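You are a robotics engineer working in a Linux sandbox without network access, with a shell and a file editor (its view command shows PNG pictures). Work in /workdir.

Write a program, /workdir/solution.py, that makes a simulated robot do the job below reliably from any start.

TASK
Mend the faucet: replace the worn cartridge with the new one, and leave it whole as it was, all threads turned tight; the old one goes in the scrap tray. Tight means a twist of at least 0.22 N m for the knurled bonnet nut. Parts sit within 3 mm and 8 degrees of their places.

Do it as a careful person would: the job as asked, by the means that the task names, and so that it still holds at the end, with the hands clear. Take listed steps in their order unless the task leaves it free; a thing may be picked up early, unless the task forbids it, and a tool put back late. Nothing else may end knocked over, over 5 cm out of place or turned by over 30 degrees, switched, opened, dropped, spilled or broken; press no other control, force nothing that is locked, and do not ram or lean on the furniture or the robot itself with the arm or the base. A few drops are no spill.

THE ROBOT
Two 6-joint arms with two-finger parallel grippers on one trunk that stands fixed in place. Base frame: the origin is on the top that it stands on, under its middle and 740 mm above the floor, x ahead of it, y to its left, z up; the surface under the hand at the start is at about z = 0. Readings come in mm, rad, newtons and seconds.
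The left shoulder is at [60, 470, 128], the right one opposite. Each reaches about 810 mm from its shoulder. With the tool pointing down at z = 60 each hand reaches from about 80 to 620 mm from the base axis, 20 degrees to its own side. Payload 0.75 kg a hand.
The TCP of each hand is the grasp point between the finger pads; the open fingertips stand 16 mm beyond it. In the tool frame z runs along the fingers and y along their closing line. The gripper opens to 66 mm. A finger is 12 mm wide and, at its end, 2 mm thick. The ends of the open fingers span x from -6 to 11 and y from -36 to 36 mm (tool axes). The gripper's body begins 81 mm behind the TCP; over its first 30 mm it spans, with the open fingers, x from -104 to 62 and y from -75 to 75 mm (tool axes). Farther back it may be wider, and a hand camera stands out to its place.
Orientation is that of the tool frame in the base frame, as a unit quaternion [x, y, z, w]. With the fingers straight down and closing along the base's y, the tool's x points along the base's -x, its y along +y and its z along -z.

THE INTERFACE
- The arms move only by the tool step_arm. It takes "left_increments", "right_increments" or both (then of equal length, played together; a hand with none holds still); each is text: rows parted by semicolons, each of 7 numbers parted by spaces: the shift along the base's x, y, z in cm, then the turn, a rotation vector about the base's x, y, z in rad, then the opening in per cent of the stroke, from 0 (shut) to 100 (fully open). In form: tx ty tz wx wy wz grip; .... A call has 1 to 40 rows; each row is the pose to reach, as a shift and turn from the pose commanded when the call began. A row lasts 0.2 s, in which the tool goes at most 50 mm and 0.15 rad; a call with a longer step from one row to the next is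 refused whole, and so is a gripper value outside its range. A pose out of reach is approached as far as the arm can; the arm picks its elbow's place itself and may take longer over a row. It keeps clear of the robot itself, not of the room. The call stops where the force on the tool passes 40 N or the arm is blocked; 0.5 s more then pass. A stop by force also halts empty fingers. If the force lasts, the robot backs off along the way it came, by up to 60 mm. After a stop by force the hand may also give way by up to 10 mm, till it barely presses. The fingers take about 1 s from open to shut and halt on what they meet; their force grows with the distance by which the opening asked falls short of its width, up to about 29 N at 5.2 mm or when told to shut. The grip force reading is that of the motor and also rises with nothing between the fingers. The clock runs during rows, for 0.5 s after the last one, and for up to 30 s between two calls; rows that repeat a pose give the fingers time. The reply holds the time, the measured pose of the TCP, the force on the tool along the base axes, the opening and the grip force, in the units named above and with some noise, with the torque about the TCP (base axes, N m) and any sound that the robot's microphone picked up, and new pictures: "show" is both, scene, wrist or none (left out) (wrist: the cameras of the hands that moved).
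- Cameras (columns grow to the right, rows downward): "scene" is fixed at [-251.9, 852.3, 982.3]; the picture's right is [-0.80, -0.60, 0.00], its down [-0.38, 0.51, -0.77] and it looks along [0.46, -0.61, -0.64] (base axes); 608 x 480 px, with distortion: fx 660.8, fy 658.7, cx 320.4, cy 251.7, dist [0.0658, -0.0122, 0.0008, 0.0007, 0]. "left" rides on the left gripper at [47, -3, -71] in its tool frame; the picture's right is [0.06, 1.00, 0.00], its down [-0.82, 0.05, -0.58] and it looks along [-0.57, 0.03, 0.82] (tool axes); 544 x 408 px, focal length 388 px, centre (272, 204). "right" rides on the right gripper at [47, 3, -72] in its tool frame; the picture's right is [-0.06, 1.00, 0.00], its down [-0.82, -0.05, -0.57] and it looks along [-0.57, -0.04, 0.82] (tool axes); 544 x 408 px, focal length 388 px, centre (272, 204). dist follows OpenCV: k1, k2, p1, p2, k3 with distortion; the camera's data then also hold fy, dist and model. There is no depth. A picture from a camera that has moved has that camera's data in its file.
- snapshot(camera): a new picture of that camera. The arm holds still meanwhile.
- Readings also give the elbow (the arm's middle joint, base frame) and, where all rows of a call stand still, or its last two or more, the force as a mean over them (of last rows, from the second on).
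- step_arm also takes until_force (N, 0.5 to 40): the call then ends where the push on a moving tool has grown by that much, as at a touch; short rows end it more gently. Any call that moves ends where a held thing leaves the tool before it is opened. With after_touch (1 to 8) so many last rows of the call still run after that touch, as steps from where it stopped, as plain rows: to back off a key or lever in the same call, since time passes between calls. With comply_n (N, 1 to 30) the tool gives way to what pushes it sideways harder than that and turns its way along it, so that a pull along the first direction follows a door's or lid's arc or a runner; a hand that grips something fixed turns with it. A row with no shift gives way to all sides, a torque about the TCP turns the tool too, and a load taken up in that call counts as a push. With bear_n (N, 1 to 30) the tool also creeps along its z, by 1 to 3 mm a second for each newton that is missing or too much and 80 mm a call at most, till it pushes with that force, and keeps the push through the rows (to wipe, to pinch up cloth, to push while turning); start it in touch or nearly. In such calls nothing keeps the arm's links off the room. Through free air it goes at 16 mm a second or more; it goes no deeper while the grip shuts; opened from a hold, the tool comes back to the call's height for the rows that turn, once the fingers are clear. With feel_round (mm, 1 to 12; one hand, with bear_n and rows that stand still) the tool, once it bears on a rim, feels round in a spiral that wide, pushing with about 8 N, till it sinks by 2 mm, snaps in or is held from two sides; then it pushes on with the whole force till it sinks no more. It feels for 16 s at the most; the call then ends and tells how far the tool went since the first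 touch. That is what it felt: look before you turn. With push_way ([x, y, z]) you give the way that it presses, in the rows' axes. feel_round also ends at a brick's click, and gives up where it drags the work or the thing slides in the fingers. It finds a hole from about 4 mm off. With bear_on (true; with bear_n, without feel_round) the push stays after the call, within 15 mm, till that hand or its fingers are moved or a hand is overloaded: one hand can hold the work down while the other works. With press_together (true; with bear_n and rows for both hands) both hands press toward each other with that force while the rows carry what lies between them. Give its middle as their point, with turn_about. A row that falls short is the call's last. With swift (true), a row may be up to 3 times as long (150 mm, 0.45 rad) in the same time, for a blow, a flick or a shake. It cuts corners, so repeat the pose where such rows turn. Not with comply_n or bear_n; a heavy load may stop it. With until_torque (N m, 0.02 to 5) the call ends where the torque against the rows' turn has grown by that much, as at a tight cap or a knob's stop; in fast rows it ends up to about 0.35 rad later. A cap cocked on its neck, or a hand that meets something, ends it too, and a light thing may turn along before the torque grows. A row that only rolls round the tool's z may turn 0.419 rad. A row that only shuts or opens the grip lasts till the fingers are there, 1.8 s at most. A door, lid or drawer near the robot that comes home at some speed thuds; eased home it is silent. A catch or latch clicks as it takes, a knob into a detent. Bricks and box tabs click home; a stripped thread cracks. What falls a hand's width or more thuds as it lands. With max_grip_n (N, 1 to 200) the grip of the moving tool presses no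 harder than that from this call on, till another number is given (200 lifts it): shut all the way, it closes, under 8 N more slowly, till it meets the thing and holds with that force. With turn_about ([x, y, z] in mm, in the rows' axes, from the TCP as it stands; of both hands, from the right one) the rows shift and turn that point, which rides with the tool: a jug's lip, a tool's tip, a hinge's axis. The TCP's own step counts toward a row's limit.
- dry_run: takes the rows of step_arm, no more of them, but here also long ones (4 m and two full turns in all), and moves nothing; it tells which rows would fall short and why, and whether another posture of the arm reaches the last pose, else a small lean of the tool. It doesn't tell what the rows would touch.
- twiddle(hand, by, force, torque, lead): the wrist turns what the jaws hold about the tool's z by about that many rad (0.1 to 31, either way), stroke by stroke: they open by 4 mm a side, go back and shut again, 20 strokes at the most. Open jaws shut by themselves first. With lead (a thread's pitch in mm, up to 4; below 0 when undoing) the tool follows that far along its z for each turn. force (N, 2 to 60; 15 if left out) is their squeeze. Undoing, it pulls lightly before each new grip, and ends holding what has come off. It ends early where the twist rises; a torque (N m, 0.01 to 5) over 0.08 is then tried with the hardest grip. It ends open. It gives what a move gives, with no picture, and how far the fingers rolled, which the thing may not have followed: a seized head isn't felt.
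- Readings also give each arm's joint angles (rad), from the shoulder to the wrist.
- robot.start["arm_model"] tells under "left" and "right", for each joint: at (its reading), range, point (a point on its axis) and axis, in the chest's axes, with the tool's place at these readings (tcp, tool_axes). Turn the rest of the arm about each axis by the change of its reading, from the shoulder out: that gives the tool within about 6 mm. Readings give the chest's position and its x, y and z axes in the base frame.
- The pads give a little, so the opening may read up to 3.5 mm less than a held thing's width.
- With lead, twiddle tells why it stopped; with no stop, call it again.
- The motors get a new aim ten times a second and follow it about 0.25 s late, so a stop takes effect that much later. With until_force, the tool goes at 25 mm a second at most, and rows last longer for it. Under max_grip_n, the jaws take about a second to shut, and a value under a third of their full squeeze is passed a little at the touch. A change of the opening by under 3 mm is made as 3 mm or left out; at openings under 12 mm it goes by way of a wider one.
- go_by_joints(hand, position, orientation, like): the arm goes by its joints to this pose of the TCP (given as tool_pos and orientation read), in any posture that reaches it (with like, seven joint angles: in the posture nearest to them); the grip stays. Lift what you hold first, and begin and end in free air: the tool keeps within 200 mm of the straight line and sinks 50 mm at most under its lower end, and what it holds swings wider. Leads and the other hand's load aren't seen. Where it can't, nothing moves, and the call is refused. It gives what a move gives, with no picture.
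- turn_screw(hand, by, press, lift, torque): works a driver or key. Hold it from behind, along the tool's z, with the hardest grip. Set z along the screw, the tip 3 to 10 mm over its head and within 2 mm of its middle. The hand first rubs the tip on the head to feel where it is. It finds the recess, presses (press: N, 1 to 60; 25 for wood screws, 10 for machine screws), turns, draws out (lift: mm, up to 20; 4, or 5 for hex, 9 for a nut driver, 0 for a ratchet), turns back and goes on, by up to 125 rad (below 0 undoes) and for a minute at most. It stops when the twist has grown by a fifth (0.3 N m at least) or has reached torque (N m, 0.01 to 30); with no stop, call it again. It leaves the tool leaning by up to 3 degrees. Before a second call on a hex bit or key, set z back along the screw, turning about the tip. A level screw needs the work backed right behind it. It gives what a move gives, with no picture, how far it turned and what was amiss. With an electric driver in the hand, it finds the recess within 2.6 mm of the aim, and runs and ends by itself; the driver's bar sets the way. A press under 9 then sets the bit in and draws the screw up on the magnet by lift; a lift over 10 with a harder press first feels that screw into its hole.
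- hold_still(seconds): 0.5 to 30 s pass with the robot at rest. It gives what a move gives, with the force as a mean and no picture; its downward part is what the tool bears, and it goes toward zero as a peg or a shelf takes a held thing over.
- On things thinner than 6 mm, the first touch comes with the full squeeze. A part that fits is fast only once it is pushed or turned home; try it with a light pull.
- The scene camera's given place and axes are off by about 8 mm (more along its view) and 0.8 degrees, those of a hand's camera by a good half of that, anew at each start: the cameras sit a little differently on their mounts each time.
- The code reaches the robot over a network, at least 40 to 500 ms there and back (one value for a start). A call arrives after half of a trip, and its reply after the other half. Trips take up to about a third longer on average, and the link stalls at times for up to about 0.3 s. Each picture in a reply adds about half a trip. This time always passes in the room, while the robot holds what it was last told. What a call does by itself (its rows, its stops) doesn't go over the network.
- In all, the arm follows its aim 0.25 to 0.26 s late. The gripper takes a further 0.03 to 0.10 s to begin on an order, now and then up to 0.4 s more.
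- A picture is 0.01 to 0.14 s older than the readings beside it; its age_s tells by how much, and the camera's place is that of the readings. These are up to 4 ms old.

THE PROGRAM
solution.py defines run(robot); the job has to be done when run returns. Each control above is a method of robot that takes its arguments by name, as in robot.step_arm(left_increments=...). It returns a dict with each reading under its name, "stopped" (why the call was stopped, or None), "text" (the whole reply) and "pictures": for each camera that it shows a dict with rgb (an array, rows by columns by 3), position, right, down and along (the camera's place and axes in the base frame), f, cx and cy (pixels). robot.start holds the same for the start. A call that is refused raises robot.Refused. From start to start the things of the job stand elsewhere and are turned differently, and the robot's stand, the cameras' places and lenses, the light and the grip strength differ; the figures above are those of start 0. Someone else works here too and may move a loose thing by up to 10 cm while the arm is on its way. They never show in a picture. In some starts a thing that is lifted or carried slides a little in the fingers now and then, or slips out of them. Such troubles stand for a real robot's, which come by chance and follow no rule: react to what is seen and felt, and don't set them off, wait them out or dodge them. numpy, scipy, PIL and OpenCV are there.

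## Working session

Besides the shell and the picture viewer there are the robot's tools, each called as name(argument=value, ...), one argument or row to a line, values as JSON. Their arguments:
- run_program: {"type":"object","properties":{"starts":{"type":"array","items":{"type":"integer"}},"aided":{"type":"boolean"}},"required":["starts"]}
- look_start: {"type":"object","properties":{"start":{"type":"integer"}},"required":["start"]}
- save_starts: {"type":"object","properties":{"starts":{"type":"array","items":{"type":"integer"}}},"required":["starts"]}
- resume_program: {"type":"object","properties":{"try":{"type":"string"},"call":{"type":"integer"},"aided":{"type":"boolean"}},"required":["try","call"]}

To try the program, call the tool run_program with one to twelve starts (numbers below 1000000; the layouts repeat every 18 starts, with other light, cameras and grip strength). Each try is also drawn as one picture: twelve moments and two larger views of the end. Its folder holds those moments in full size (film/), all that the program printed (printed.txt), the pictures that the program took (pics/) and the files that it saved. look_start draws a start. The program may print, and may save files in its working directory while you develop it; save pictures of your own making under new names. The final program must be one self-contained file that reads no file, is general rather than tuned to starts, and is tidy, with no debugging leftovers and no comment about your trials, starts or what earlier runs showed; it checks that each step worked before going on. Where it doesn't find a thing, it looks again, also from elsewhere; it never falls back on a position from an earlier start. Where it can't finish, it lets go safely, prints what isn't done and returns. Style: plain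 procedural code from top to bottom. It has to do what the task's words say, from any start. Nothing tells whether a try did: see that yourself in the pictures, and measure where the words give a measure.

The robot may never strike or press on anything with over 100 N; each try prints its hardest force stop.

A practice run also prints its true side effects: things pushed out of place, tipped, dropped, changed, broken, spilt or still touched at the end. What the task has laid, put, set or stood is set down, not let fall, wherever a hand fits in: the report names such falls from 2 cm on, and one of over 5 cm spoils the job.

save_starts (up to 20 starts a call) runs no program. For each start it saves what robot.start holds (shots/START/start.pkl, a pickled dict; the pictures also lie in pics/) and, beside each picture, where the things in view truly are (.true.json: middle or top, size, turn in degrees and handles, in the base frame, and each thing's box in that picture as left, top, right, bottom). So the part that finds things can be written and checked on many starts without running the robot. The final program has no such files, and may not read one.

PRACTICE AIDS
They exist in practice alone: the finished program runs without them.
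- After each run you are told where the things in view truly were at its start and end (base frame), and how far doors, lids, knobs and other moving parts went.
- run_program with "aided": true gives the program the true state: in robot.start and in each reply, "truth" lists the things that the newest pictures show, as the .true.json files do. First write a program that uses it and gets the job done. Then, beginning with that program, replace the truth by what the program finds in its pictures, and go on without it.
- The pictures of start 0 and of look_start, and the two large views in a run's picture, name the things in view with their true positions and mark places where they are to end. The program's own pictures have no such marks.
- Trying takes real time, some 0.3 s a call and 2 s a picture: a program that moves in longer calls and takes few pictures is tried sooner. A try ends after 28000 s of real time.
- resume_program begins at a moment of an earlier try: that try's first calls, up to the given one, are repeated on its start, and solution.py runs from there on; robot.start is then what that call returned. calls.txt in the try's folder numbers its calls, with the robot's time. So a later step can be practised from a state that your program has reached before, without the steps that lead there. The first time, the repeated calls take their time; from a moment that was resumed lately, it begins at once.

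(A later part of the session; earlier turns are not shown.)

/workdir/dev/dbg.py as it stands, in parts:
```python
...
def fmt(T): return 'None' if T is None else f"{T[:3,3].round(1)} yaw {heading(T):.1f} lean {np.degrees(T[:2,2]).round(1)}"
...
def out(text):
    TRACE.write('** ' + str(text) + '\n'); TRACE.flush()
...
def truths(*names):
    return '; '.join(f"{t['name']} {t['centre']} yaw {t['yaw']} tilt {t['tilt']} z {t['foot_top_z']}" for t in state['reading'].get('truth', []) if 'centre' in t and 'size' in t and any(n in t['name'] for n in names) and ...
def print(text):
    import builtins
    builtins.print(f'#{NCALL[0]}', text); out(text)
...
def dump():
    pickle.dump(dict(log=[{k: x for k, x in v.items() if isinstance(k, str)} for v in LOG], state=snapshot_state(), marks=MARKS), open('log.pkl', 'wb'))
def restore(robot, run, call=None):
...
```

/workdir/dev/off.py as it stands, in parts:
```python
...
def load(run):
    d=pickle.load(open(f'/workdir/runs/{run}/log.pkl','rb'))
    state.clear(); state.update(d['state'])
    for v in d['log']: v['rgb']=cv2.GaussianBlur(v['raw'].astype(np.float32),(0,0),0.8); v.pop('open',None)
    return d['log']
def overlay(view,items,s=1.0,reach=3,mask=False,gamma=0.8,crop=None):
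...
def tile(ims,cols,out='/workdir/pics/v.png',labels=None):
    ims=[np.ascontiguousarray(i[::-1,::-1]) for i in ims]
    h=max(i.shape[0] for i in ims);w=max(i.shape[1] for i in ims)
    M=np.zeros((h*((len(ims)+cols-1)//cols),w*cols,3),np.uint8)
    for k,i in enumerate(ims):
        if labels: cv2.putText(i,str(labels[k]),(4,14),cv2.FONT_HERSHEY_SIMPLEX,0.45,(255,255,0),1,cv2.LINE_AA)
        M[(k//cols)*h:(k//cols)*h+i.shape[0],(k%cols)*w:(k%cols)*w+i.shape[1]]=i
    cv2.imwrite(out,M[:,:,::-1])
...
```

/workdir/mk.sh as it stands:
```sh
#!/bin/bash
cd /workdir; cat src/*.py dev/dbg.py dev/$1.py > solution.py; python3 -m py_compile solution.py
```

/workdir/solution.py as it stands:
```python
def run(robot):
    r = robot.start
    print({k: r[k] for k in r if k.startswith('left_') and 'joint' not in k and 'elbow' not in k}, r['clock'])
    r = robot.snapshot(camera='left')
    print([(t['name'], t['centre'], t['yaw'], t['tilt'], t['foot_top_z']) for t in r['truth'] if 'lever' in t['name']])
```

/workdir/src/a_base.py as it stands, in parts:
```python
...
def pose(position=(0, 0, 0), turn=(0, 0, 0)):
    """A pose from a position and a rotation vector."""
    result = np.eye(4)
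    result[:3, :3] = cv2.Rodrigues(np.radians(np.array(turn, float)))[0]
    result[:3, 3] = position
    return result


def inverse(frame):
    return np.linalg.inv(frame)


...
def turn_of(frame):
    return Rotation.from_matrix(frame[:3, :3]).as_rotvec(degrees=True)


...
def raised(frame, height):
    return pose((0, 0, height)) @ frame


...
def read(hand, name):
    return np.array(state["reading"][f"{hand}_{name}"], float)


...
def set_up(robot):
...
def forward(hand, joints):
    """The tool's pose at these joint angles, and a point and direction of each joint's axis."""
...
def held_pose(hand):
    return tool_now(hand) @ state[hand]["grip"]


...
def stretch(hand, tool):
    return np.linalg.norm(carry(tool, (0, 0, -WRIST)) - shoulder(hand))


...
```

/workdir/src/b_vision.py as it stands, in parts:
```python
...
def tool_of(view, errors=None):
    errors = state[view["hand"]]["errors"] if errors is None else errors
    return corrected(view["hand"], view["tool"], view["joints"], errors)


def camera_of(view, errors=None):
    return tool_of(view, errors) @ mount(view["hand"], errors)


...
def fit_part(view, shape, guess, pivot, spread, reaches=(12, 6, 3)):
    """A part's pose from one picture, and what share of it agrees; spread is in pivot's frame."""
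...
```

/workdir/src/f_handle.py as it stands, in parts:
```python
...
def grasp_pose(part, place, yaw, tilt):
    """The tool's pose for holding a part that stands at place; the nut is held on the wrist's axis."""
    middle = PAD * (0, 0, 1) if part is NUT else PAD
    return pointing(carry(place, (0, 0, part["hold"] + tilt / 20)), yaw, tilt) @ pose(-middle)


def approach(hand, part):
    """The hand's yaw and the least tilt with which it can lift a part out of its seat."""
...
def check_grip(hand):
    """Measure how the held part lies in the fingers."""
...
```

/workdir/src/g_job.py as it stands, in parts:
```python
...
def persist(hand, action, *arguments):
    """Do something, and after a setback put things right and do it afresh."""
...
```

View /workdir/pics/v.png

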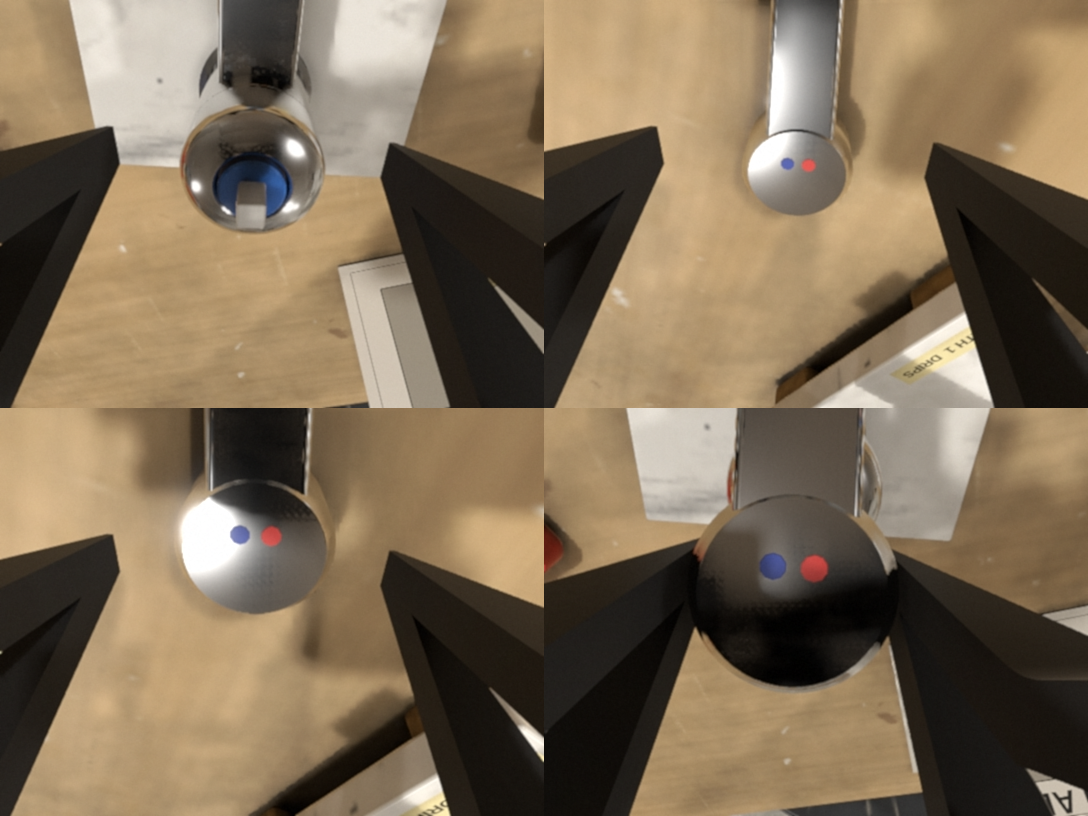

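```bash
cd /workdir; cat > dev/prep.py <<'EOF'
def run(robot):
    set_up(robot)
    state.update(places={}, astray={}, scrap=[], stage=WHOLE, undone=0.0)
    try:
        persist(None, prepare)
    finally: dump()
EOF
./mk.sh prep; cat src/d_calib.py; cat src/ea_fallen.py
```

```text
# ---------------------------------------------------------------- finding the faucet, calibrating

TRAVEL_HEIGHT = 205.0


def lever_guesses(view, height):
    """Poses of a lever standing at this height that would explain a pair of red and blue dots."""
    level = height + LEVER_DOTS[0, 2]
    reds, blues = [patches(colour(view["rgb"]) * open_area(view), 0.22) for colour in (redness, blueness)]
    guesses = []
    for red in on_level(view, reds[reds[:, 2] < 900, :2], level):
        for blue in on_level(view, blues[blues[:, 2] < 900, :2], level):
            gap = blue - red
            if 6.5 < np.linalg.norm(gap) < 9.8:
                yaw = np.degrees(np.arctan2(gap[1], gap[0]))
                guesses.append(standing(*(red + gap / 2)[:2], height, yaw) @ pose((0, -LEVER_DOTS[0, 1], 0)))
    return guesses


def travel(hand, goal):
    """Go to a pose by a way that passes over the things on the bench."""
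    start = tool_now(hand)
    if np.linalg.norm((goal - start)[:2, 3]) > 45 or abs(wrap(heading(goal) - heading(start))) > 45:
        for end in (start, goal):
            if end[2, 3] < TRAVEL_HEIGHT - 8:
                move(hand, within_reach(hand, raised(end, TRAVEL_HEIGHT - end[2, 3])), rest=0)
    move(hand, within_reach(hand, goal))


def parking_pose(hand):
    return pointing(shoulder(hand) + (210, 0, 150), 0)


def park(hand):
    if not state[hand]["parked"]:
        travel(hand, parking_pose(hand))
        state[hand]["parked"] = True


def calibrate_mount(hand, views):
    """Place the camera on its mount by the open fingers, which all these views show alike."""
    arm = state[hand]
    mounts = [inverse(view["tool"]) @ view["given"] for view in views]
    arm["mount"] = pose(np.mean([m[:3, 3] for m in mounts], 0), np.mean([turn_of(m) for m in mounts], 0))
    blend = dict(views[0], rgb=np.max([view["rgb"] for view in views], 0) / 2
                 + np.mean([view["rgb"] for view in views], 0) / 2)
    sight = blend, fingers(np.mean([view["width"] for view in views]))
    arm["errors"], _ = fit([sight], lambda errors: [inverse(mount(hand, errors))],
                           arm["errors"], ERROR_SPREAD, (40, 20, 8, 3))
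    for view in views:
        view.pop("open", None)
    return sight


def spot_faucet(view, near, turns):
    """The whole faucet's pose if this view shows it, for a hand that may not be calibrated. It is sought
    by the lever's dots and then by the lever's round top, about a pose turned by each of the turns."""
    guesses = [raised(lever, -LEVER["seat"]) @ pose(turn=(0, 0, turn))
               for lever in lever_guesses(view, LEVER["seat"])[:6] for turn in (0, -7, 7)]
    guesses += [standing(*place, heading(near) + turn)
                for place in ring_places(view, WHOLE["rings"], near[:3, 3], 70 + 4 * len(turns)) for turn in turns]
    best, most = None, 0.58
    for guess in guesses:
        found, agreeing = fit_part(view, whole_faucet, guess, raised(guess, 163), (8, 8, 10, 3, 3, 6), (30, 16, 8, 3))
        if agreeing > most and slant(found) < 10:
            best, most = found, agreeing
        if most > 0.8:
            break
    return best


def find_faucet():
    for x, y, yaw in ((220, 240, -60), (280, 160, -70), (170, 160, -50), (200, 260, -20)):
        for hand in HANDS:
            move(hand, pointing((x, SIDE[hand] * y, 290), SIDE[hand] * yaw))
            view = look(hand)
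            calibrate_mount(hand, [view])
            faucet = spot_faucet(view, standing(290, 0), range(0, 360, 15))
            park(hand)
            if faucet is not None:
                top = carry(faucet, (0, 0, LEVER["seat"]))
                return standing(top[0], top[1], 0, heading(faucet))
    raise Trouble("the faucet was not found")


def viewpoint(hand, target, yaw, tilt, distance):
    """The tool pose from which the camera has a point in the clear part of its picture."""
    in_tool = carry(state[hand]["mount"], np.array([0, -0.1, 1]) * distance)
    tool = pointing((0, 0, 0), yaw, tilt)
    return pose(np.array(target) - carry(tool, in_tool)) @ tool


def calibrate(hand, faucet):
    """Look at the faucet from several sides, fit the arm's errors and return the faucet's pose."""
    arm = state[hand]
    outward = bearing(hand, faucet[:2, 3])[0]
    views = []
    wishes = [(0, -15, 290), (0, 0, 230), (-90, 0, 220), (-45, 0, 220), (45, 0, 220), (90, 0, 220),
              (135, 0, 220), (0, 25, 220), (-30, 15, 260), (30, 15, 260), (0, 35, 260), (0, -5, 330)]
    for swing, tilt, distance in wishes:
        for extra in (0, 8, 16):
            goal = viewpoint(hand, carry(faucet, (0, -10, 95)), outward + SIDE[hand] * swing, tilt + extra, distance)
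            goal[2, 3] = max(goal[2, 3], 205)
            if route_leeway(hand, [goal]) > 0:
                move(hand, goal)
                views.append(look(hand))
                break
        if len(views) == 8:
            break
    if len(views) < 3:
        raise Trouble(f"the {hand} hand cannot get near the faucet")
    finger_sight = calibrate_mount(hand, views)
    founds = [spot_faucet(view, faucet, (0, -7, 7)) for view in views]
    seen = [None if found is None else inverse(camera_of(view)) @ found for view, found in zip(views, founds)]
    if sum(found is not None for found in seen) < 3:
        raise Setback(f"the {hand} hand does not see the faucet")

    def placed(values):
        return pose((*values[-3:-1], 0)) @ faucet @ pose(turn=(0, 0, values[-1]))

    def frames(values):
        in_cameras = [inverse(camera_of(view, values[:-3])) @ placed(values) for view in views]
        return in_cameras + [inverse(mount(hand, values[:-3]))]

    def disagreement(values):
        marks = np.vstack([np.c_[SLAB, np.full(4, SLAB_TOP)], (0, 0, 163), (0, 0, 163)])
        gaps = [project(view, frame, marks) - project(view, found, marks)
                for view, found, frame in zip(views, seen, frames(values)) if found is not None]
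        return np.r_[np.ravel(gaps) / 2, (values[8:11] - arm["errors"][8:11]) * 2, values / spread]

    spread = np.r_[ERROR_SPREAD, 100, 100, 30]
    values = least_squares(disagreement, np.r_[arm["errors"], 0, 0, 0], loss="soft_l1", x_scale=spread, max_nfev=20).x
    sights = [(view, whole_faucet) for view in views] + [finger_sight]
    values, agreeing = fit(sights, frames, values, spread, (10, 5, 3))
    visible = sum(in_sight(view, frame, whole_faucet) for view, frame in zip(views, frames(values)))
    if sum(agreeing[:-1]) < 0.5 * visible:
        raise Setback(f"the {hand} hand's views of the faucet do not agree")
    arm["errors"] = values[:-3]
    return placed(values)


# ---------------------------------------------------------------- recognising a part in any posture
# A solid is a closed profile (radius, height) turned about the part's axis; the lever's has its arm added.

PROFILES = {
    LEVER["name"]: [(6.8, 0), (21.4, 0), (21.9, 20.5), (18.5, 26), (0, 26), (0, 14), (6.8, 14)],
    CAP["name"]: [(23.6, 0), (25.6, 0), (25.6, 13), (24.7, 19), (22.6, 23.2), (18, 26.8), (12.6, 27.7),
                  (12.6, 25.7), (17.5, 24.8), (22.7, 19), (23.6, 13)],
    NUT["name"]: [(20, 0), (22.5, 0), (22.5, 16), (12.35, 16), (12.35, 13), (20, 13)],
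    WORN["name"]: [(0, 0), (17.5, 0), (17.5, 35.5), (11.5, 35.5), (11.5, 51.5), (5, 51.5), (5, 66), (0, 66)],
}
PROFILES[NEW["name"]] = PROFILES[WORN["name"]]
ARM_CORNERS = np.array([(-7.7, -96.5, 19.2), (7.7, -96.5, 19.2), (11, -19, 16.6), (-11, -19, 16.6)])
ARM_TOP = 25.9


def unit(vectors):
    return vectors / (np.linalg.norm(vectors, axis=-1, keepdims=True) + 1e-9)


def mesh_edges(grid, spacing=3.5):
    """Samples along the edges of a closed grid of corners: point, direction and the normals either side."""
    ways = [np.roll(grid, -1, axis) - grid for axis in (0, 1)]
    normals = unit(np.cross(ways[1] + np.roll(ways[1], -1, 0), ways[0]))
    samples = []
    for axis, way in enumerate(ways):
        lengths = np.linalg.norm(way, axis=2) / spacing
        passed = np.cumsum(lengths, axis) - lengths + 0.5
        for i, j in np.ndindex(lengths.shape):
            for mark in np.arange(np.ceil(passed[i, j]), passed[i, j] + lengths[i, j]):
                point = grid[i, j] + way[i, j] * (mark - passed[i, j]) / lengths[i, j]
                samples.append((point, unit(way[i, j]), normals[i, j], normals[i - axis, j - 1 + axis]))
    return np.array(samples)


@cache
def solid(name):
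    """A part's edge samples, and a table over height and radius of the distance from its surface."""
    profile = np.array(PROFILES[name], float)
    angles = np.arange(48) * np.pi / 24
    edges = mesh_edges(np.array([[(r * np.cos(a), r * np.sin(a), z) for a in angles] for r, z in profile]))
    if name == LEVER["name"]:
        top = ARM_CORNERS * (1, 1, 0) + (0, 0, ARM_TOP)
        rings = [np.tile(ARM_CORNERS.mean(0), (4, 1)), ARM_CORNERS, top, np.tile(top.mean(0), (4, 1))]
        edges = np.vstack([edges, mesh_edges(np.array(rings), 5)])
    polygon = np.where(profile == 0, (-5, 0), profile).astype(np.float32)
    table = [[-cv2.pointPolygonTest(polygon, (r, z), True) for r in np.arange(0, 45, 0.5)]
             for z in np.arange(-20, 90, 0.5)]
    return edges, np.array(table)


def part_gap(part, points):
    """How far points in a part's frame are from its surface; 15 mm or more counts as far."""
    table = solid(part["name"])[1]
    rows = np.clip(2 * points[..., 2] + 40.5, 0, table.shape[0] - 1).astype(int)
    columns = np.clip(2 * np.hypot(points[..., 0], points[..., 1]) + 0.5, 0, table.shape[1] - 1).astype(int)
    if part is not LEVER:
        return table[rows, columns]
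    half, _, bottom = [np.interp(points[..., 1], ARM_CORNERS[1:3, 1], ends) for ends in ARM_CORNERS[1:3].T]
    beside = np.max([np.abs(points[..., 0]) - half, bottom - points[..., 2], points[..., 2] - ARM_TOP,
                     ARM_CORNERS[1, 1] - points[..., 1], points[..., 1]], axis=0)
    return np.minimum(table[rows, columns], beside)


def solid_shape(part):
    """A part's shape for an eye on any side: the sharp edges and the contours that show."""
    def shape(eye):
        points, ways, one, two = solid(part["name"])[0].transpose(1, 0, 2)
        first, second = [((eye - points) * normals).sum(1) > 0 for normals in (one, two)]
        keep = (first != second) | first & ((one * two).sum(1) < 0.65)
        points, ways = points[keep], ways[keep]
        rays = points[:, None] + unit(eye - points)[:, None] * (np.arange(1.2, 8, 0.4) ** 2)[:, None]
        keep = part_gap(part, rays).min(1) > -0.45
        return np.c_[points, points + ways / 10, np.full(len(points), ANY)][keep], []
    return shape


def middle_of(part):
    return np.array([0, 0, part["height"] / 2])


def lowest(part, place):
    """The height of the lowest point of a part."""
    return carry(place, solid(part["name"])[0][:, 0])[:, 2].min()


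def edge_maps(view, spread):
    """For twelve directions, how well the picture has an edge that runs so within spread pixels."""
    shades = np.log(view["rgb"] + 25)
    dx, dy = [cv2.Sobel(shades, cv2.CV_32F, *order) for order in ((1, 0), (0, 1))]
    disc = cv2.getStructuringElement(cv2.MORPH_ELLIPSE, (2 * spread + 1,) * 2)
    maps = []
    for angle in np.arange(12) * np.pi / 12:
        cos, sin = float(np.cos(angle)), float(np.sin(angle))
        across, along = np.abs(dy * cos - dx * sin).max(2), np.abs(dx * cos + dy * sin).max(2)
        edge = np.maximum(across - 2 * along, 0) / (across + 0.25)
        maps.append(cv2.GaussianBlur(cv2.dilate(edge, disc), (0, 0), 0.5 + spread / 2))
    return np.where(open_area(view) > 0, maps - 0.7 * np.mean(maps, 0), np.nan).astype(np.float32)


def likeness(sights, part, turn, points):
    """How well the pictures' edges suit a part that is turned so, for its middle at each of the points."""
    total, count = 0, 0
    for view, camera, maps in sights:
        from_base, centred = inverse(camera), turn @ pose(-middle_of(part))
        outline = solid_shape(part)(carry(inverse(centred), camera[:3, 3] - points.mean(0)))[0]
        starts, ends = [carry(centred, outline[:, k:k + 3]) for k in (0, 3)]
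        ways = project(view, from_base, ends + points.mean(0)) - project(view, from_base, starts + points.mean(0))
        bins = np.round(np.arctan2(ways[:, 1], ways[:, 0]) * 12 / np.pi).astype(int) % 12
        x, y, z = (carry(from_base, points).T.astype(np.float32)[:, :, None]
                   + (from_base[:3, :3] @ starts.T).astype(np.float32)[:, None])
        columns, rows = [np.clip(side / z * view["f"] + float(centre + 0.5), 0, size - 1).astype(np.int32)
                         for side, centre, size in zip((x, y), view["centre"], maps.shape[:0:-1])]
        values = maps.ravel()[(bins * maps.shape[1] + rows) * maps.shape[2] + columns]
        total, count = total + np.nansum(values, 1), count + np.isfinite(values).sum(1)
    return total / (count + 60)


def sights_of(views, target, play):
    """The views that have a point in their picture, made ready for a search with this much play (mm)."""
    sights = []
    for view in views:
        camera = camera_of(view)
        if (np.abs(project(view, inverse(camera), target) - view["centre"]) < view["centre"] + 50).all():
            spread = round(play * view["f"] / np.linalg.norm(target - camera[:3, 3]))
            if ("edges", spread) not in view:
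                view["edges", spread] = edge_maps(view, spread)
            sights.append((view, camera, view["edges", spread]))
    return sights


def lattice(*spans):
    return np.stack(np.meshgrid(*[np.arange(-span, span + 1, 4.0) for span in spans]), -1).reshape(-1, 3)


def best_of(sights, part, turn, points):
    scores = likeness(sights, part, turn, points)
    return scores.max(), pose(points[scores.argmax()]) @ turn @ pose(-middle_of(part))


def best_first(choices):
    return sorted(choices, key=lambda choice: -choice[0])


def tint(views, part, place):
    """How much warmer than the bench a part's faces look."""
    points, _, one, two = solid(part["name"])[0].transpose(1, 0, 2)
    shades = []
    for view in views:
        in_camera = inverse(camera_of(view)) @ place
        toward = unit(inverse(in_camera)[:3, 3] - points)
        facing = np.minimum((toward * one).sum(1), (toward * two).sum(1)) > 0.4
        pixels = project(view, in_camera, points)[None]
        shades += list(warmth(sample(view["rgb"], pixels))[(sample(open_area(view), pixels) > 0) & facing])
    return np.median(shades or [0]) - state[views[0]["hand"]]["wood"]


def refine(views, part, place):
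    """Fit a part's pose to several views; returns how well it suits them, and the pose."""
    def placed(values):
        return place @ pose(middle_of(part) + values[:3], values[3:]) @ pose(-middle_of(part))

    def frames(values):
        return [inverse(camera_of(view)) @ placed(values) for view in views]

    middle, shape = carry(place, middle_of(part)), solid_shape(part)
    for angle in (8, 5, 5, 3):
        turns = [pose(turn=turn_of(place)) @ pose(turn=angle * way) for way in np.vstack([np.eye(4, 3), -np.eye(3)])]
        place = best_first([best_of(sights_of(views, middle, 2), part, turn, middle + lattice(8, 8, 8) / 2)
                            for turn in turns])[0][1]
        middle = carry(place, middle_of(part))
    values, agreeing = fit([(view, shape) for view in views], frames, np.zeros(6), np.repeat([4.0, 8], 3), (8, 5, 3))
    share = sum(agreeing) / max(sum(in_sight(view, frame, shape) for view, frame in zip(views, frames(values))), 80)
    found = placed(values)
    score = likeness(sights_of(views, middle, 0.7), part, pose(turn=turn_of(found)), carry(found, [middle_of(part)]))[0]
    return score * share * (part["tint"][0] < tint(views, part, found) < part["tint"][1]), found


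def resting_turns(part):
    """The ways in which a part can lie on a level top."""
    yaws = range(0, 360, 10)
    flat = [pose(turn=(0, 0, yaw)) @ pose(turn=(0, roll, 0))
            for roll in (0, 180) for yaw in (yaws if part is LEVER else [0])]
    droop = pose(turn=(7 * (part is LEVER), 0, 0))
    return flat + [pose(turn=(0, 0, yaw)) @ droop @ pose(turn=(0, roll, 0))
                   for roll in ((90, -90) if part is LEVER else [90]) for yaw in yaws]


def all_turns(part):
    turns = []
    for tilt in range(0, 181, 18):
        for way in np.linspace(0, 2 * np.pi, int(20 * np.sin(np.radians(tilt))) + 1, endpoint=False):
            leant = pose(turn=(tilt * np.cos(way), tilt * np.sin(way), 0))
            turns += [leant @ pose(turn=(0, 0, yaw)) for yaw in (range(0, 360, 15) if part is LEVER else [0])]
    return turns


def over_slab(hand, points):
    return slab_gap(hand, points) < 0


def near_wood(views, points):
    """Which points of the bench have bare wood about them."""
    near = np.zeros(len(points), bool)
    for view in views:
        if "wood" not in view:
            wood = (np.abs(warmth(view["rgb"]) - state[view["hand"]]["wood"]) < 0.2) * open_area(view)
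            view["wood"] = cv2.blur(wood.astype(np.float32), (90, 90))
        near |= sample(view["wood"], project(view, inverse(camera_of(view)), points)[None])[0] > 0.25
    return near


def rough_places(hand, views, part, around, span):
    """Where on bench or slab the middle of a part may be, the likeliest first."""
    rests = [(turn, lowest(part, turn @ pose(-middle_of(part)))) for turn in resting_turns(part)]
    found = []
    for x, y in product(np.arange(-span, span + 1, 100), repeat=2):
        points = lattice(48, 48, 0) + (around[0] + x, around[1] + y, 0)
        points[:, 2] = SLAB_TOP * over_slab(hand, points)
        points = points[near_wood(views, points) & (points[:, 0] > -60) | (points[:, 2] > 0)
                        | (np.linalg.norm(points[:, :2] - around[:2], axis=1) < 90)]
        points = points[np.linalg.norm(points[:, None, :2] - taken(part), axis=2).min(1) > 25]
        sights = sights_of(views, points.mean(0), 2) if len(points) else []
        if sights:
            found.append(best_first([best_of(sights, part, turn, points - (0, 0, low)) for turn, low in rests])[0])
    return [carry(place, middle_of(part)) for _, place in best_first(found)]


def credit(hand, part, place):
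    """How far a likeness at this pose is to be trusted: not where nothing would bear the part or another
    part stands, and less among the faucet's own edges."""
    middle, low = carry(place, middle_of(part)), lowest(part, place)
    if low > 60:
        return 0.66 * (np.linalg.norm((middle - state[hand]["faucet"][:3, 3])[:2]) < 110)
    borne = -7 < low < 10 and not over_slab(hand, middle) or SLAB_TOP - 7 < middle[2] and low < SLAB_TOP + 8
    return borne and np.linalg.norm(taken(part) - middle[:2], axis=1).min() > 20


def exact_place(views, part, middle):
    """The pose that suits a part best among all with its middle near a point, and how well."""
    sights, points = sights_of(views, middle, 2), lattice(16, 16, 16) + middle
    if len(sights) < 2 or np.ptp([camera[:3, 3] for _, camera, _ in sights], axis=0).max() < 50:
        return 0, None
    found = best_first([best_of(sights, part, turn, points) for turn in all_turns(part)])
    found = [refine(views, part, place) for _, place in found[:8]]
    return best_first([(score * credit(views[0]["hand"], part, place), place) for score, place in found])[0]


def views_of(hand, point, count, swings, tilt, distance, floor):
    """So many views of a point, from the first of these sides that the arm can get to."""
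    views = []
    for swing in swings:
        wishes = point, bearing(hand, point)[0] + swing, tilt, distance, floor
        goal = view_pose(hand, *wishes)
        way = [within_reach(hand, raised(goal, rise)) for rise in (max(TRAVEL_HEIGHT - goal[2, 3], 0), 0)]
        if len(views) < count and goal[0, 3] < 470 and route_leeway(hand, way) > -0.05:
            views.append(look_at(hand, *wishes))
    return views


def close_views(hand, point):
    """Views of a point from several sides, from high up where tall things may be near."""
    cramped = np.linalg.norm(point[:2] - state[hand]["faucet"][:2, 3]) < 190 or point[0] > 360
    swings = (80, 0, -80, 140, -140, 40, -40, 20, -20)
    return views_of(hand, point, 4, swings, -5, 180, TRAVEL_HEIGHT if cramped else 130)


def likely_points(hand, part, last):
    """Where to look for a part that was last at a point: straight below it, then farther and farther off."""
    faucet = state[hand]["faucet"]
    if np.linalg.norm(last[:2] - faucet[:2, 3]) < 60 and last[2] > 80:
        yield carry(faucet, (0, 0, max(part["mouth"] + 7, 131)))
    else:
        yield np.r_[last[:2], SLAB_TOP * over_slab(hand, last) + 18]
    views = []
    for radii, span in (((0, 130), 200), ((260,), 300)):
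        for radius in radii:
            for angle in np.linspace(0, 2 * np.pi, radius // 25 + 1, endpoint=False):
                point = np.array([last[0] + radius * np.cos(angle), last[1] + radius * np.sin(angle), 0])
                views += views_of(hand, point, 1, (0, 45, -45, 90, -90), -15, 330, TRAVEL_HEIGHT)
        yield from rough_places(hand, views, part, last, span)[:5]


def find_fallen(hand, part):
    """The pose of a part that may lie in any posture, or None."""
    tried, results = [], [(0.09, None)]
    for point in likely_points(hand, part, state["astray"][part["name"]]):
        if all(np.linalg.norm(point - before) > 10 for before in tried):
            tried.append(point)
            results = best_first(results + [exact_place(close_views(hand, point), part, point)])
            if results[0][0] > 0.12:
                break
    return results[0][1]
```

run_program(
  starts=[8011],
  aided=true,
)

```text
start 8011: the program ran to its end; ended at 116 s after 51 calls; force stops 0; side effects: none; picture: runs/073_start8011/film.png
truly, at the start (base frame, mm): faucet middle [290.0, 57.0, 59.0], turned -106.0 degrees; new cartridge middle [355.0, 275.0, 37.0], turned -6.0 degrees; chrome dome cap middle [324.0, 47.0, 121.0], turned -106.0 degrees; chrome lever handle middle [287.0, 57.0, 150.0], turned -106.0 degrees; scrap tray top [328.0, -228.0, 4.0], turned -73.0 degrees; scrap tray middle [328.0, -228.0, 15.0], turned -73.0 degrees; white parts tray middle [359.0, 308.0, 8.0], turned -92.0 degrees; faucet leaflet middle [587.0, 289.0, 133.0], turned -88.0 degrees
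truly, at the end (base frame, mm): faucet middle [290.0, 57.0, 59.0], turned -106.0 degrees; new cartridge middle [355.0, 275.0, 37.0], turned -6.0 degrees; chrome dome cap middle [324.0, 47.0, 121.0], turned -106.0 degrees; chrome lever handle middle [287.0, 57.0, 150.0], turned -106.0 degrees; scrap tray top [328.0, -228.0, 4.0], turned -73.0 degrees; white parts tray middle [359.0, 308.0, 8.0], turned -92.0 degrees; scrap tray middle [328.0, -228.0, 15.0], turned -73.0 degrees; orange crew t-shirt middle [557.0, -418.0, 44.0], its own corners (two of the hem, then the upper outer ends) [[463.0, -425.0, 3.0], [567.0, -399.0, 2.0], [476.0, -546.0, 12.0], [488.0, -358.0, 1.0]], the middle of its top edge [667.0, -449.0, 5.0], 12% lying open; faucet leaflet middle [587.0, 289.0, 133.0], turned -88.0 degrees
```

```bash
cd /workdir; cat > dev/sw1.py <<'EOF'
def run(robot):
    restore(robot, '073_start8011')
    hand = 'left'
    state['stage'] = OPENED
    state[hand]['opening'] = 0
    yaw, tilt = approach(hand, LEVER)
    faucet = state[hand]['faucet']
    grip = inverse(grasp_pose(LEVER, faucet, yaw, tilt)) @ faucet
    state[hand].update(holding=LEVER, shape=lever_shape, width=LEVER['width'], grip=grip, tilt=tilt, strain=np.zeros(6))
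    state['places']['lever'] = faucet
    out(f'yaw {yaw} tilt {tilt}')
    try:
        check_grip(hand)
        out(fmt(held_pose(hand)) + truths('lever'))
    finally: dump()
EOF
./mk.sh sw1
```

```text
(no output)
```

resume_program(
  try="064_start8011",
  call=491,
  aided=true,
)

```text
start 8011: the program ran to its end; ended at 847 s after 1 calls; force stops 0; side effects: wj lever is still touched; picture: runs/074_start8011/film.png
truly, at the start (base frame, mm): faucet middle [290.0, 57.0, 59.0], turned -106.0 degrees; new cartridge middle [355.0, 275.0, 37.0], turned -6.0 degrees; chrome dome cap middle [324.0, 47.0, 121.0], turned -106.0 degrees; chrome lever handle middle [287.0, 57.0, 150.0], turned -106.0 degrees; scrap tray top [328.0, -228.0, 4.0], turned -73.0 degrees; scrap tray middle [328.0, -228.0, 15.0], turned -73.0 degrees; white parts tray middle [359.0, 308.0, 8.0], turned -92.0 degrees; faucet leaflet middle [587.0, 289.0, 133.0], turned -88.0 degrees
truly, at the end (base frame, mm): faucet middle [290.0, 56.0, 59.0], turned -106.0 degrees; chrome dome cap middle [324.0, 46.0, 121.0], turned -106.0 degrees; chrome lever handle middle [288.0, 54.0, 186.0], turned -106.0 degrees; worn cartridge middle [328.0, -226.0, 37.0], turned -125.0 degrees; scrap tray top [328.0, -228.0, 4.0], turned -73.0 degrees; white parts tray middle [359.0, 308.0, 8.0], turned -92.0 degrees; scrap tray middle [328.0, -228.0, 15.0], turned -73.0 degrees; faucet leaflet middle [587.0, 289.0, 133.0], turned -88.0 degrees; orange crew t-shirt middle [557.0, -418.0, 44.0], its own corners (two of the hem, then the upper outer ends) [[463.0, -425.0, 3.0], [567.0, -399.0, 2.0], [476.0, -546.0, 12.0], [488.0, -358.0, 1.0]], the middle of its top edge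 [667.0, -449.0, 5.0], 12% lying open
```

```bash
cd /workdir; cat runs/074_start8011/trace.txt | cut -c1-400; cat > dev/t73.py <<'EOF'
exec(open('/workdir/dev/off.py').read())
log=load(sys.argv[1]); v=log[-1]; h=v['hand']
tool=tool_of(v); tilt=state[h]['tilt']; pivot=tool@pose(PAD,(0,tilt,0))
g=v['grip']
res=[]
for slide,swing in product(range(-12,13,3),range(-36,37,6)):
    guess=pivot@pose((0,0,slide),(0,swing,0))@inverse(pivot)@tool@g
    f,ag=fit_part(v,lever_shape,guess,pivot,(3,0.7,3,1.5,3,8),(14,8,4,3,3))
    slid=inverse(pivot)@f@inverse(tool@g)@pivot
    res.append((ag,slide,swing,slid[:3,3],turn_of(slid),f))
res.sort(key=lambda r:-r[0])
for r in res[:25]: print('%.2f'%r[0],r[1:5],fmt(r[5]))
tile([overlay(v,[(lever_shape,inverse(camera_of(v))@r[5])],s=1.2) for r in (res[0],res[5],res[12],res[20])],2)
EOF
python3 dev/t73.py 074_start8011
```

```text
** yaw -16.40213000802187 tilt 0
#1 look<look<check_grip<run l t=846.5 p=[328.4  41.6 208.4] yaw=-16.7 z=[0.9 1. ] u=[326.7  42.5 189.4] F=[-4.5, 7.8, -5.4] T=[-0.09, 0.0, -0.05] w=41.6 
   look 0 faucet [290.0, 56.0, 59.0] yaw -106.0 tilt 0 z [0.0, 117.0]; new cartridge [323.0, 46.0, 118.0] yaw -106.0 tilt 0 z [85.0, 151.0]; chrome dome cap [324.0, 46.0, 121.0] yaw -106.0 tilt 0 z [107.0, 135.0]; chrome lever handle [288.0, 54.0, 186.0] yaw -106.0 tilt 24 z [149.0, 223.0]; worn cartridge [328.0, -226.0, 37.0] yaw -125.0 tilt 0 z [4.0, 70.0]; scrap tray [328.0, -228.0, 15.0] yaw -
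**   check_grip #1 0.77 [  3.3   0.5 -18.2] yaw -90.4 lean [-21.5  -1.7]
** [332.   41.4 190.2] yaw -107.6 lean [-21.9   3.6]chrome lever handle [288.0, 54.0, 186.0] yaw -106.0 tilt 24 z [149.0, 223.0]
0.87 (-3, -12, array([-1.1 ,  0.03, -0.01]), array([ -1.19, -21.72,   0.55])) [331.7  41.2 190.2] yaw -108.0 lean [-21.4   4.2]
0.87 (0, -12, array([-1.12,  0.03,  0.01]), array([ -1.21, -21.78,   0.55])) [331.8  41.2 190.2] yaw -108.0 lean [-21.5   4.2]
0.87 (3, -12, array([-1.48,  0.06,  0.16]), array([ -1.18, -22.89,   0.04])) [332.3  41.1 190.1] yaw -107.5 lean [-22.5   4.4]
0.85 (-6, -24, array([-1.9 ,  0.04,  0.28]), array([ -1.2 , -24.25,   0.04])) [332.9  40.9 190.1] yaw -107.6 lean [-23.6   4.8]
0.85 (-3, -24, array([-1.91,  0.05,  0.29]), array([ -1.25, -24.28,   0.03])) [333.   40.9 190.1] yaw -107.6 lean [-23.7   4.7]
0.83 (-6, -36, array([-2.5 ,  0.06,  0.36]), array([ -1.11, -26.63,  -0.4 ])) [333.9  40.6 190.3] yaw -107.2 lean [-25.7   5.4]
0.83 (-6, -18, array([-1.73,  0.04,  0.23]), array([ -1.16, -23.69,   0.04])) [332.7  41.  190.1] yaw -107.5 lean [-23.2   4.6]
0.83 (0, -24, array([-1.97,  0.07,  0.31]), array([ -1.36, -24.46,   0.11])) [333.1  40.9 190.1] yaw -107.7 lean [-23.9   4.7]
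0.82 (-6, -30, array([-2.09,  0.04,  0.31]), array([ -1.27, -24.93,   0.11])) [333.2  40.8 190.2] yaw -107.7 lean [-24.2   4.9]
0.82 (-3, -30, array([-2.15,  0.05,  0.34]), array([ -1.29, -25.11,  -0.  ])) [333.3  40.8 190.2] yaw -107.6 lean [-24.4   4.9]
0.82 (3, -24, array([-1.98,  0.07,  0.32]), array([ -1.38, -24.48,   0.11])) [333.1  40.9 190.1] yaw -107.7 lean [-23.9   4.7]
0.81 (-3, -18, array([-1.81,  0.06,  0.27]), array([ -1.33, -23.92,   0.16])) [332.8  41.  190.1] yaw -107.7 lean [-23.4   4.6]
0.81 (0, -18, array([-1.84,  0.07,  0.29]), array([ -1.36, -23.98,   0.16])) [332.9  41.  190.1] yaw -107.7 lean [-23.5   4.6]
0.81 (3, -18, array([-1.85,  0.07,  0.29]), array([ -1.37, -24.02,   0.15])) [332.9  41.  190.1] yaw -107.7 lean [-23.5   4.6]
0.80 (0, -6, array([-0.44, -0.08,  0.22]), array([ -0.37, -15.61,  -0.16])) [330.   41.5 189.6] yaw -106.9 lean [-15.7   3.1]
0.80 (3, -6, array([-0.82, -0.05,  0.43]), array([ -0.61, -16.75,   0.09])) [330.6  41.4 189.5] yaw -107.3 lean [-16.8   3.2]
0.78 (-3, -6, array([-0.41, -0.08,  0.19]), array([ -0.34, -15.56,  -0.16])) [329.9  41.5 189.6] yaw -106.9 lean [-15.6   3.1]
0.67 (-9, -36, array([-3.37, -0.92, -1.9 ]), array([  0.33, -33.78,   3.52])) [335.4  38.6 193.2] yaw -111.4 lean [-30.8   9.6]
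0.67 (6, -18, array([-1.23, -0.57,  2.9 ]), array([  0.25, -17.67,   1.28])) [331.   40.6 187. ] yaw -108.4 lean [-17.3   4.5]
0.67 (6, -12, array([-0.93, -0.57,  2.87]), array([  0.32, -16.74,   1.23])) [330.5  40.7 187. ] yaw -108.3 lean [-16.5   4.3]
0.58 (6, -6, array([ 1.46, -0.02,  2.31]), array([ -0.69, -10.02,  -0.23])) [327.2  42.5 187.2] yaw -106.8 lean [-10.6   1.2]
0.57 (9, -12, array([-0.96, -0.37,  5.72]), array([  0.27, -12.07,   1.11])) [329.8  41.3 183.9] yaw -108.1 lean [-12.2   2.8]
0.57 (9, -6, array([ 0.87, -0.17,  6.08]), array([-0.17, -5.7 , -0.1 ])) [327.   42.4 183.4] yaw -106.8 lean [-6.4  0.5]
0.57 (-6, -12, array([ 0.48,  0.25, -2.87]), array([ -0.13, -16.26,  -0.67])) [329.3  42.  192.7] yaw -106.4 lean [-16.2   3.5]
0.56 (9, 0, array([ 1.91, -0.06,  6.18]), array([-0.59, -2.3 , -0.36])) [325.4  43.1 183.2] yaw -106.4 lean [-3.2 -0.9]
```

```bash
cd /workdir; cat > dev/t74.py <<'EOF'
exec(open('/workdir/dev/off.py').read())
log=load('074_start8011'); h='left'
f=state[h]['faucet']; g=state[h]['grip']
goal=raised(f,LEVER['mouth']+4)@inverse(g)
print('stretch', stretch(h,goal), 'nominal', stretch(h, raised(f,155)@inverse(log[-1]['grip'])))
j=log[-1]['joints'].copy()
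for e in (0,0.1,0.2,0.25,0.3,0.38,0.5,0.6):
    j[2]=e; print(e, round(stretch(h,forward(h,j)[0]),1))
print(state[h]['range'])
EOF
python3 dev/t74.py
python3 - <<'EOF'
import glob,re,numpy as np
rows=[]
for t in sorted(glob.glob('/workdir/runs/0[4-6]*/trace.txt')):
    step=''
    for l in open(t):
        if l.startswith('** == call'): step=' '.join(l.split()[4:])
        m=re.match(r'\*\*   check_grip #(\d+) ([\d.]+) \[(.*?)\] yaw (\S+) lean \[(.*?)\]',l)
        if m:
            p=np.array(m[3].split(),float); le=np.array(m[5].split(),float)
            rows.append((t.split('/')[-2],step,int(m[1]),float(m[2]),p,le))
print(len(rows))
import collections
by=collections.defaultdict(list)
for r in rows: by[r[1]].append(r)
for k,v in by.items():
    a=np.array([r[5][0] for r in v]); a=a[np.abs(a)<45]
    print(k,len(v),'pct',np.percentile(a,[0,2,10,50,90,98,100]).round(1),'score',np.percentile([r[3] for r in v],[0,2,10,50]).round(2))
EOF
```

```text
stretch 606.7992892083626 nominal 561.6135471734959
0 602.9
0.1 605.1
0.2 605.9
0.25 605.6
0.3 605.0
0.38 603.3
0.5 598.9
0.6 593.6
[[-3.05  3.05]
 [-1.82  1.22]
 [ 0.03  3.11]
 [-3.05  3.05]
 [-1.83  2.2 ]
 [-3.05  3.05]]
787
 14 pct [-44.2 -41.3 -29.6   8.7  34.4  42.2  44.1] score [0.56 0.56 0.58 0.69]
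put_aside lever 84 pct [-8.4 -5.2 -1.6 -0.4  0.8  3.3  4.8] score [0.66 0.67 0.75 0.82]
put_aside dome cap 80 pct [-3.  -1.9 -1.3 -0.5  0.2  1.2  2.5] score [0.67 0.71 0.76 0.87]
put_aside bonnet nut 82 pct [-21.7 -11.   -1.9  -1.1   0.1   1.    5.5] score [0.73 0.76 0.94 0.96]
scrap worn cartridge 99 pct [-32.8 -17.5  -4.7  -1.3   0.4   1.6  43.8] score [0.65 0.68 0.76 0.83]
fit_cartridge new cartridge 179 pct [-15.7 -12.4  -1.3   0.7   4.5  12.6  15.2] score [0.59 0.62 0.68 0.77]
screw_on bonnet nut 78 pct [-2.8 -0.6  0.4  0.8  1.3  1.7  2.2] score [0.92 0.94 0.95 0.98]
press_on dome cap 84 pct [-1.5 -1.1 -0.8 -0.2  0.6 12.  20.4] score [0.68 0.75 0.81 0.9 ]
press_on lever 87 pct [-14.6  -6.7  -0.8   0.2   1.    1.4   2. ] score [0.59 0.66 0.77 0.86]
```

```bash
cd /workdir; python3 - <<'EOF'
import glob,re,numpy as np,collections
n=collections.Counter(); big=[]
for t in sorted(glob.glob('/workdir/runs/0[2-6]*/trace.txt')):
    for l in open(t):
        m=re.match(r'\*\*   locate #(\d+) (.*?) \[.*moved \[(.*?)\]',l)
        if m:
            d=np.array(m[3].split(),float); n[m[2]]+=1
            if np.hypot(*d[:2])>14: big.append((t.split('/')[-2],m[1],m[2],d))
print(n)
for b in big: print(b)
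EOF
cat runs/0[56]*/printed.txt | sed 's/^#[0-9]* //' | grep -a Setback | sort | uniq -c | sort -rn
```

```text
Counter({'OPENED': 560, 'new cartridge': 278, 'EMPTY': 108, 'dome cap': 99, 'WHOLE': 96, 'lever': 95, 'bonnet nut': 94, 'worn cartridge': 12})
('028_start4', '475', 'dome cap', array([70.3, 36.6, -0.1]))
('031_start6', '460', 'dome cap', array([64.6, -0.9,  1.7]))
('032_start16', '107', 'WHOLE', array([ 10.5, -19.4,   0.4]))
('044_start7', '273', 'new cartridge', array([-11.2,  20. ,   0.1]))
('045_start112', '513', 'lever', array([-59.6, -25. ,  -0.4]))
('047_start1018', '529', 'lever', array([ 37.3, -47.1,   1.1]))
('051_start2004', '467', 'dome cap', array([-14.6, -78.9,   3. ]))
('051_start2008', '404', 'bonnet nut', array([-39.2,  58.6,   0.2]))
('052_start2024', '506', 'lever', array([-24.1, -19.5,  -0.3]))
('052_start2032', '464', 'dome cap', array([ 52.9, -56.1,   3.5]))
('056_start4003', '466', 'dome cap', array([-8.1, 72.9,  0.9]))
('057_start5018', '521', 'lever', array([-60.2, -39.2,   0.5]))
('057_start5021', '309', 'new cartridge', array([-1.6, 18.8,  0.9]))
('057_start5024', '479', 'dome cap', array([-31.5,  77.1,  -0.2]))
     10 Setback: the worn cartridge slipped out of the right hand.
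      7 Setback: the bonnet nut slipped out of the right hand.
      5 Setback: the new cartridge slipped out of the left hand.
      5 Setback: the faucet has been moved.
      3 Setback: the lever slipped out of the right hand.
      3 Setback: the left hand did not get hold of the lever.
      3 Setback: the bonnet nut slipped out of the left hand.
      2 Setback: the left hand was stopped (stopped in row 3 (left hand): the force on the tool passed its limit at 40 N (the readings are from after the stop); the commanded pose is now the measured one).
      2 Setback: the bonnet nut has been moved.
      1 Setback: the right hand did not get hold of the worn cartridge.
      1 Setback: the lever slipped out of the left hand.
      1 Setback: the lever has been moved.
      1 Setback: the lever does not snap home.
      1 Setback: the left hand was stopped on its way (stopped in row 1 (right hand): the held thing left the tool; the commanded pose is now the measured one).
      1 Setback: the left hand did not get hold of the new cartridge.
      1 Setback: the dome cap was not found.
      1 Setback: the dome cap slipped out of the right hand.
      1 Setback: the dome cap slipped out of the left hand.
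      1 Setback: the dome cap has been moved.
      1 Setback: something is in the way of the new cartridge.
      1 Setback: something is in the way of the lever.
      1 Setback: something is in the way of the bonnet nut.
```

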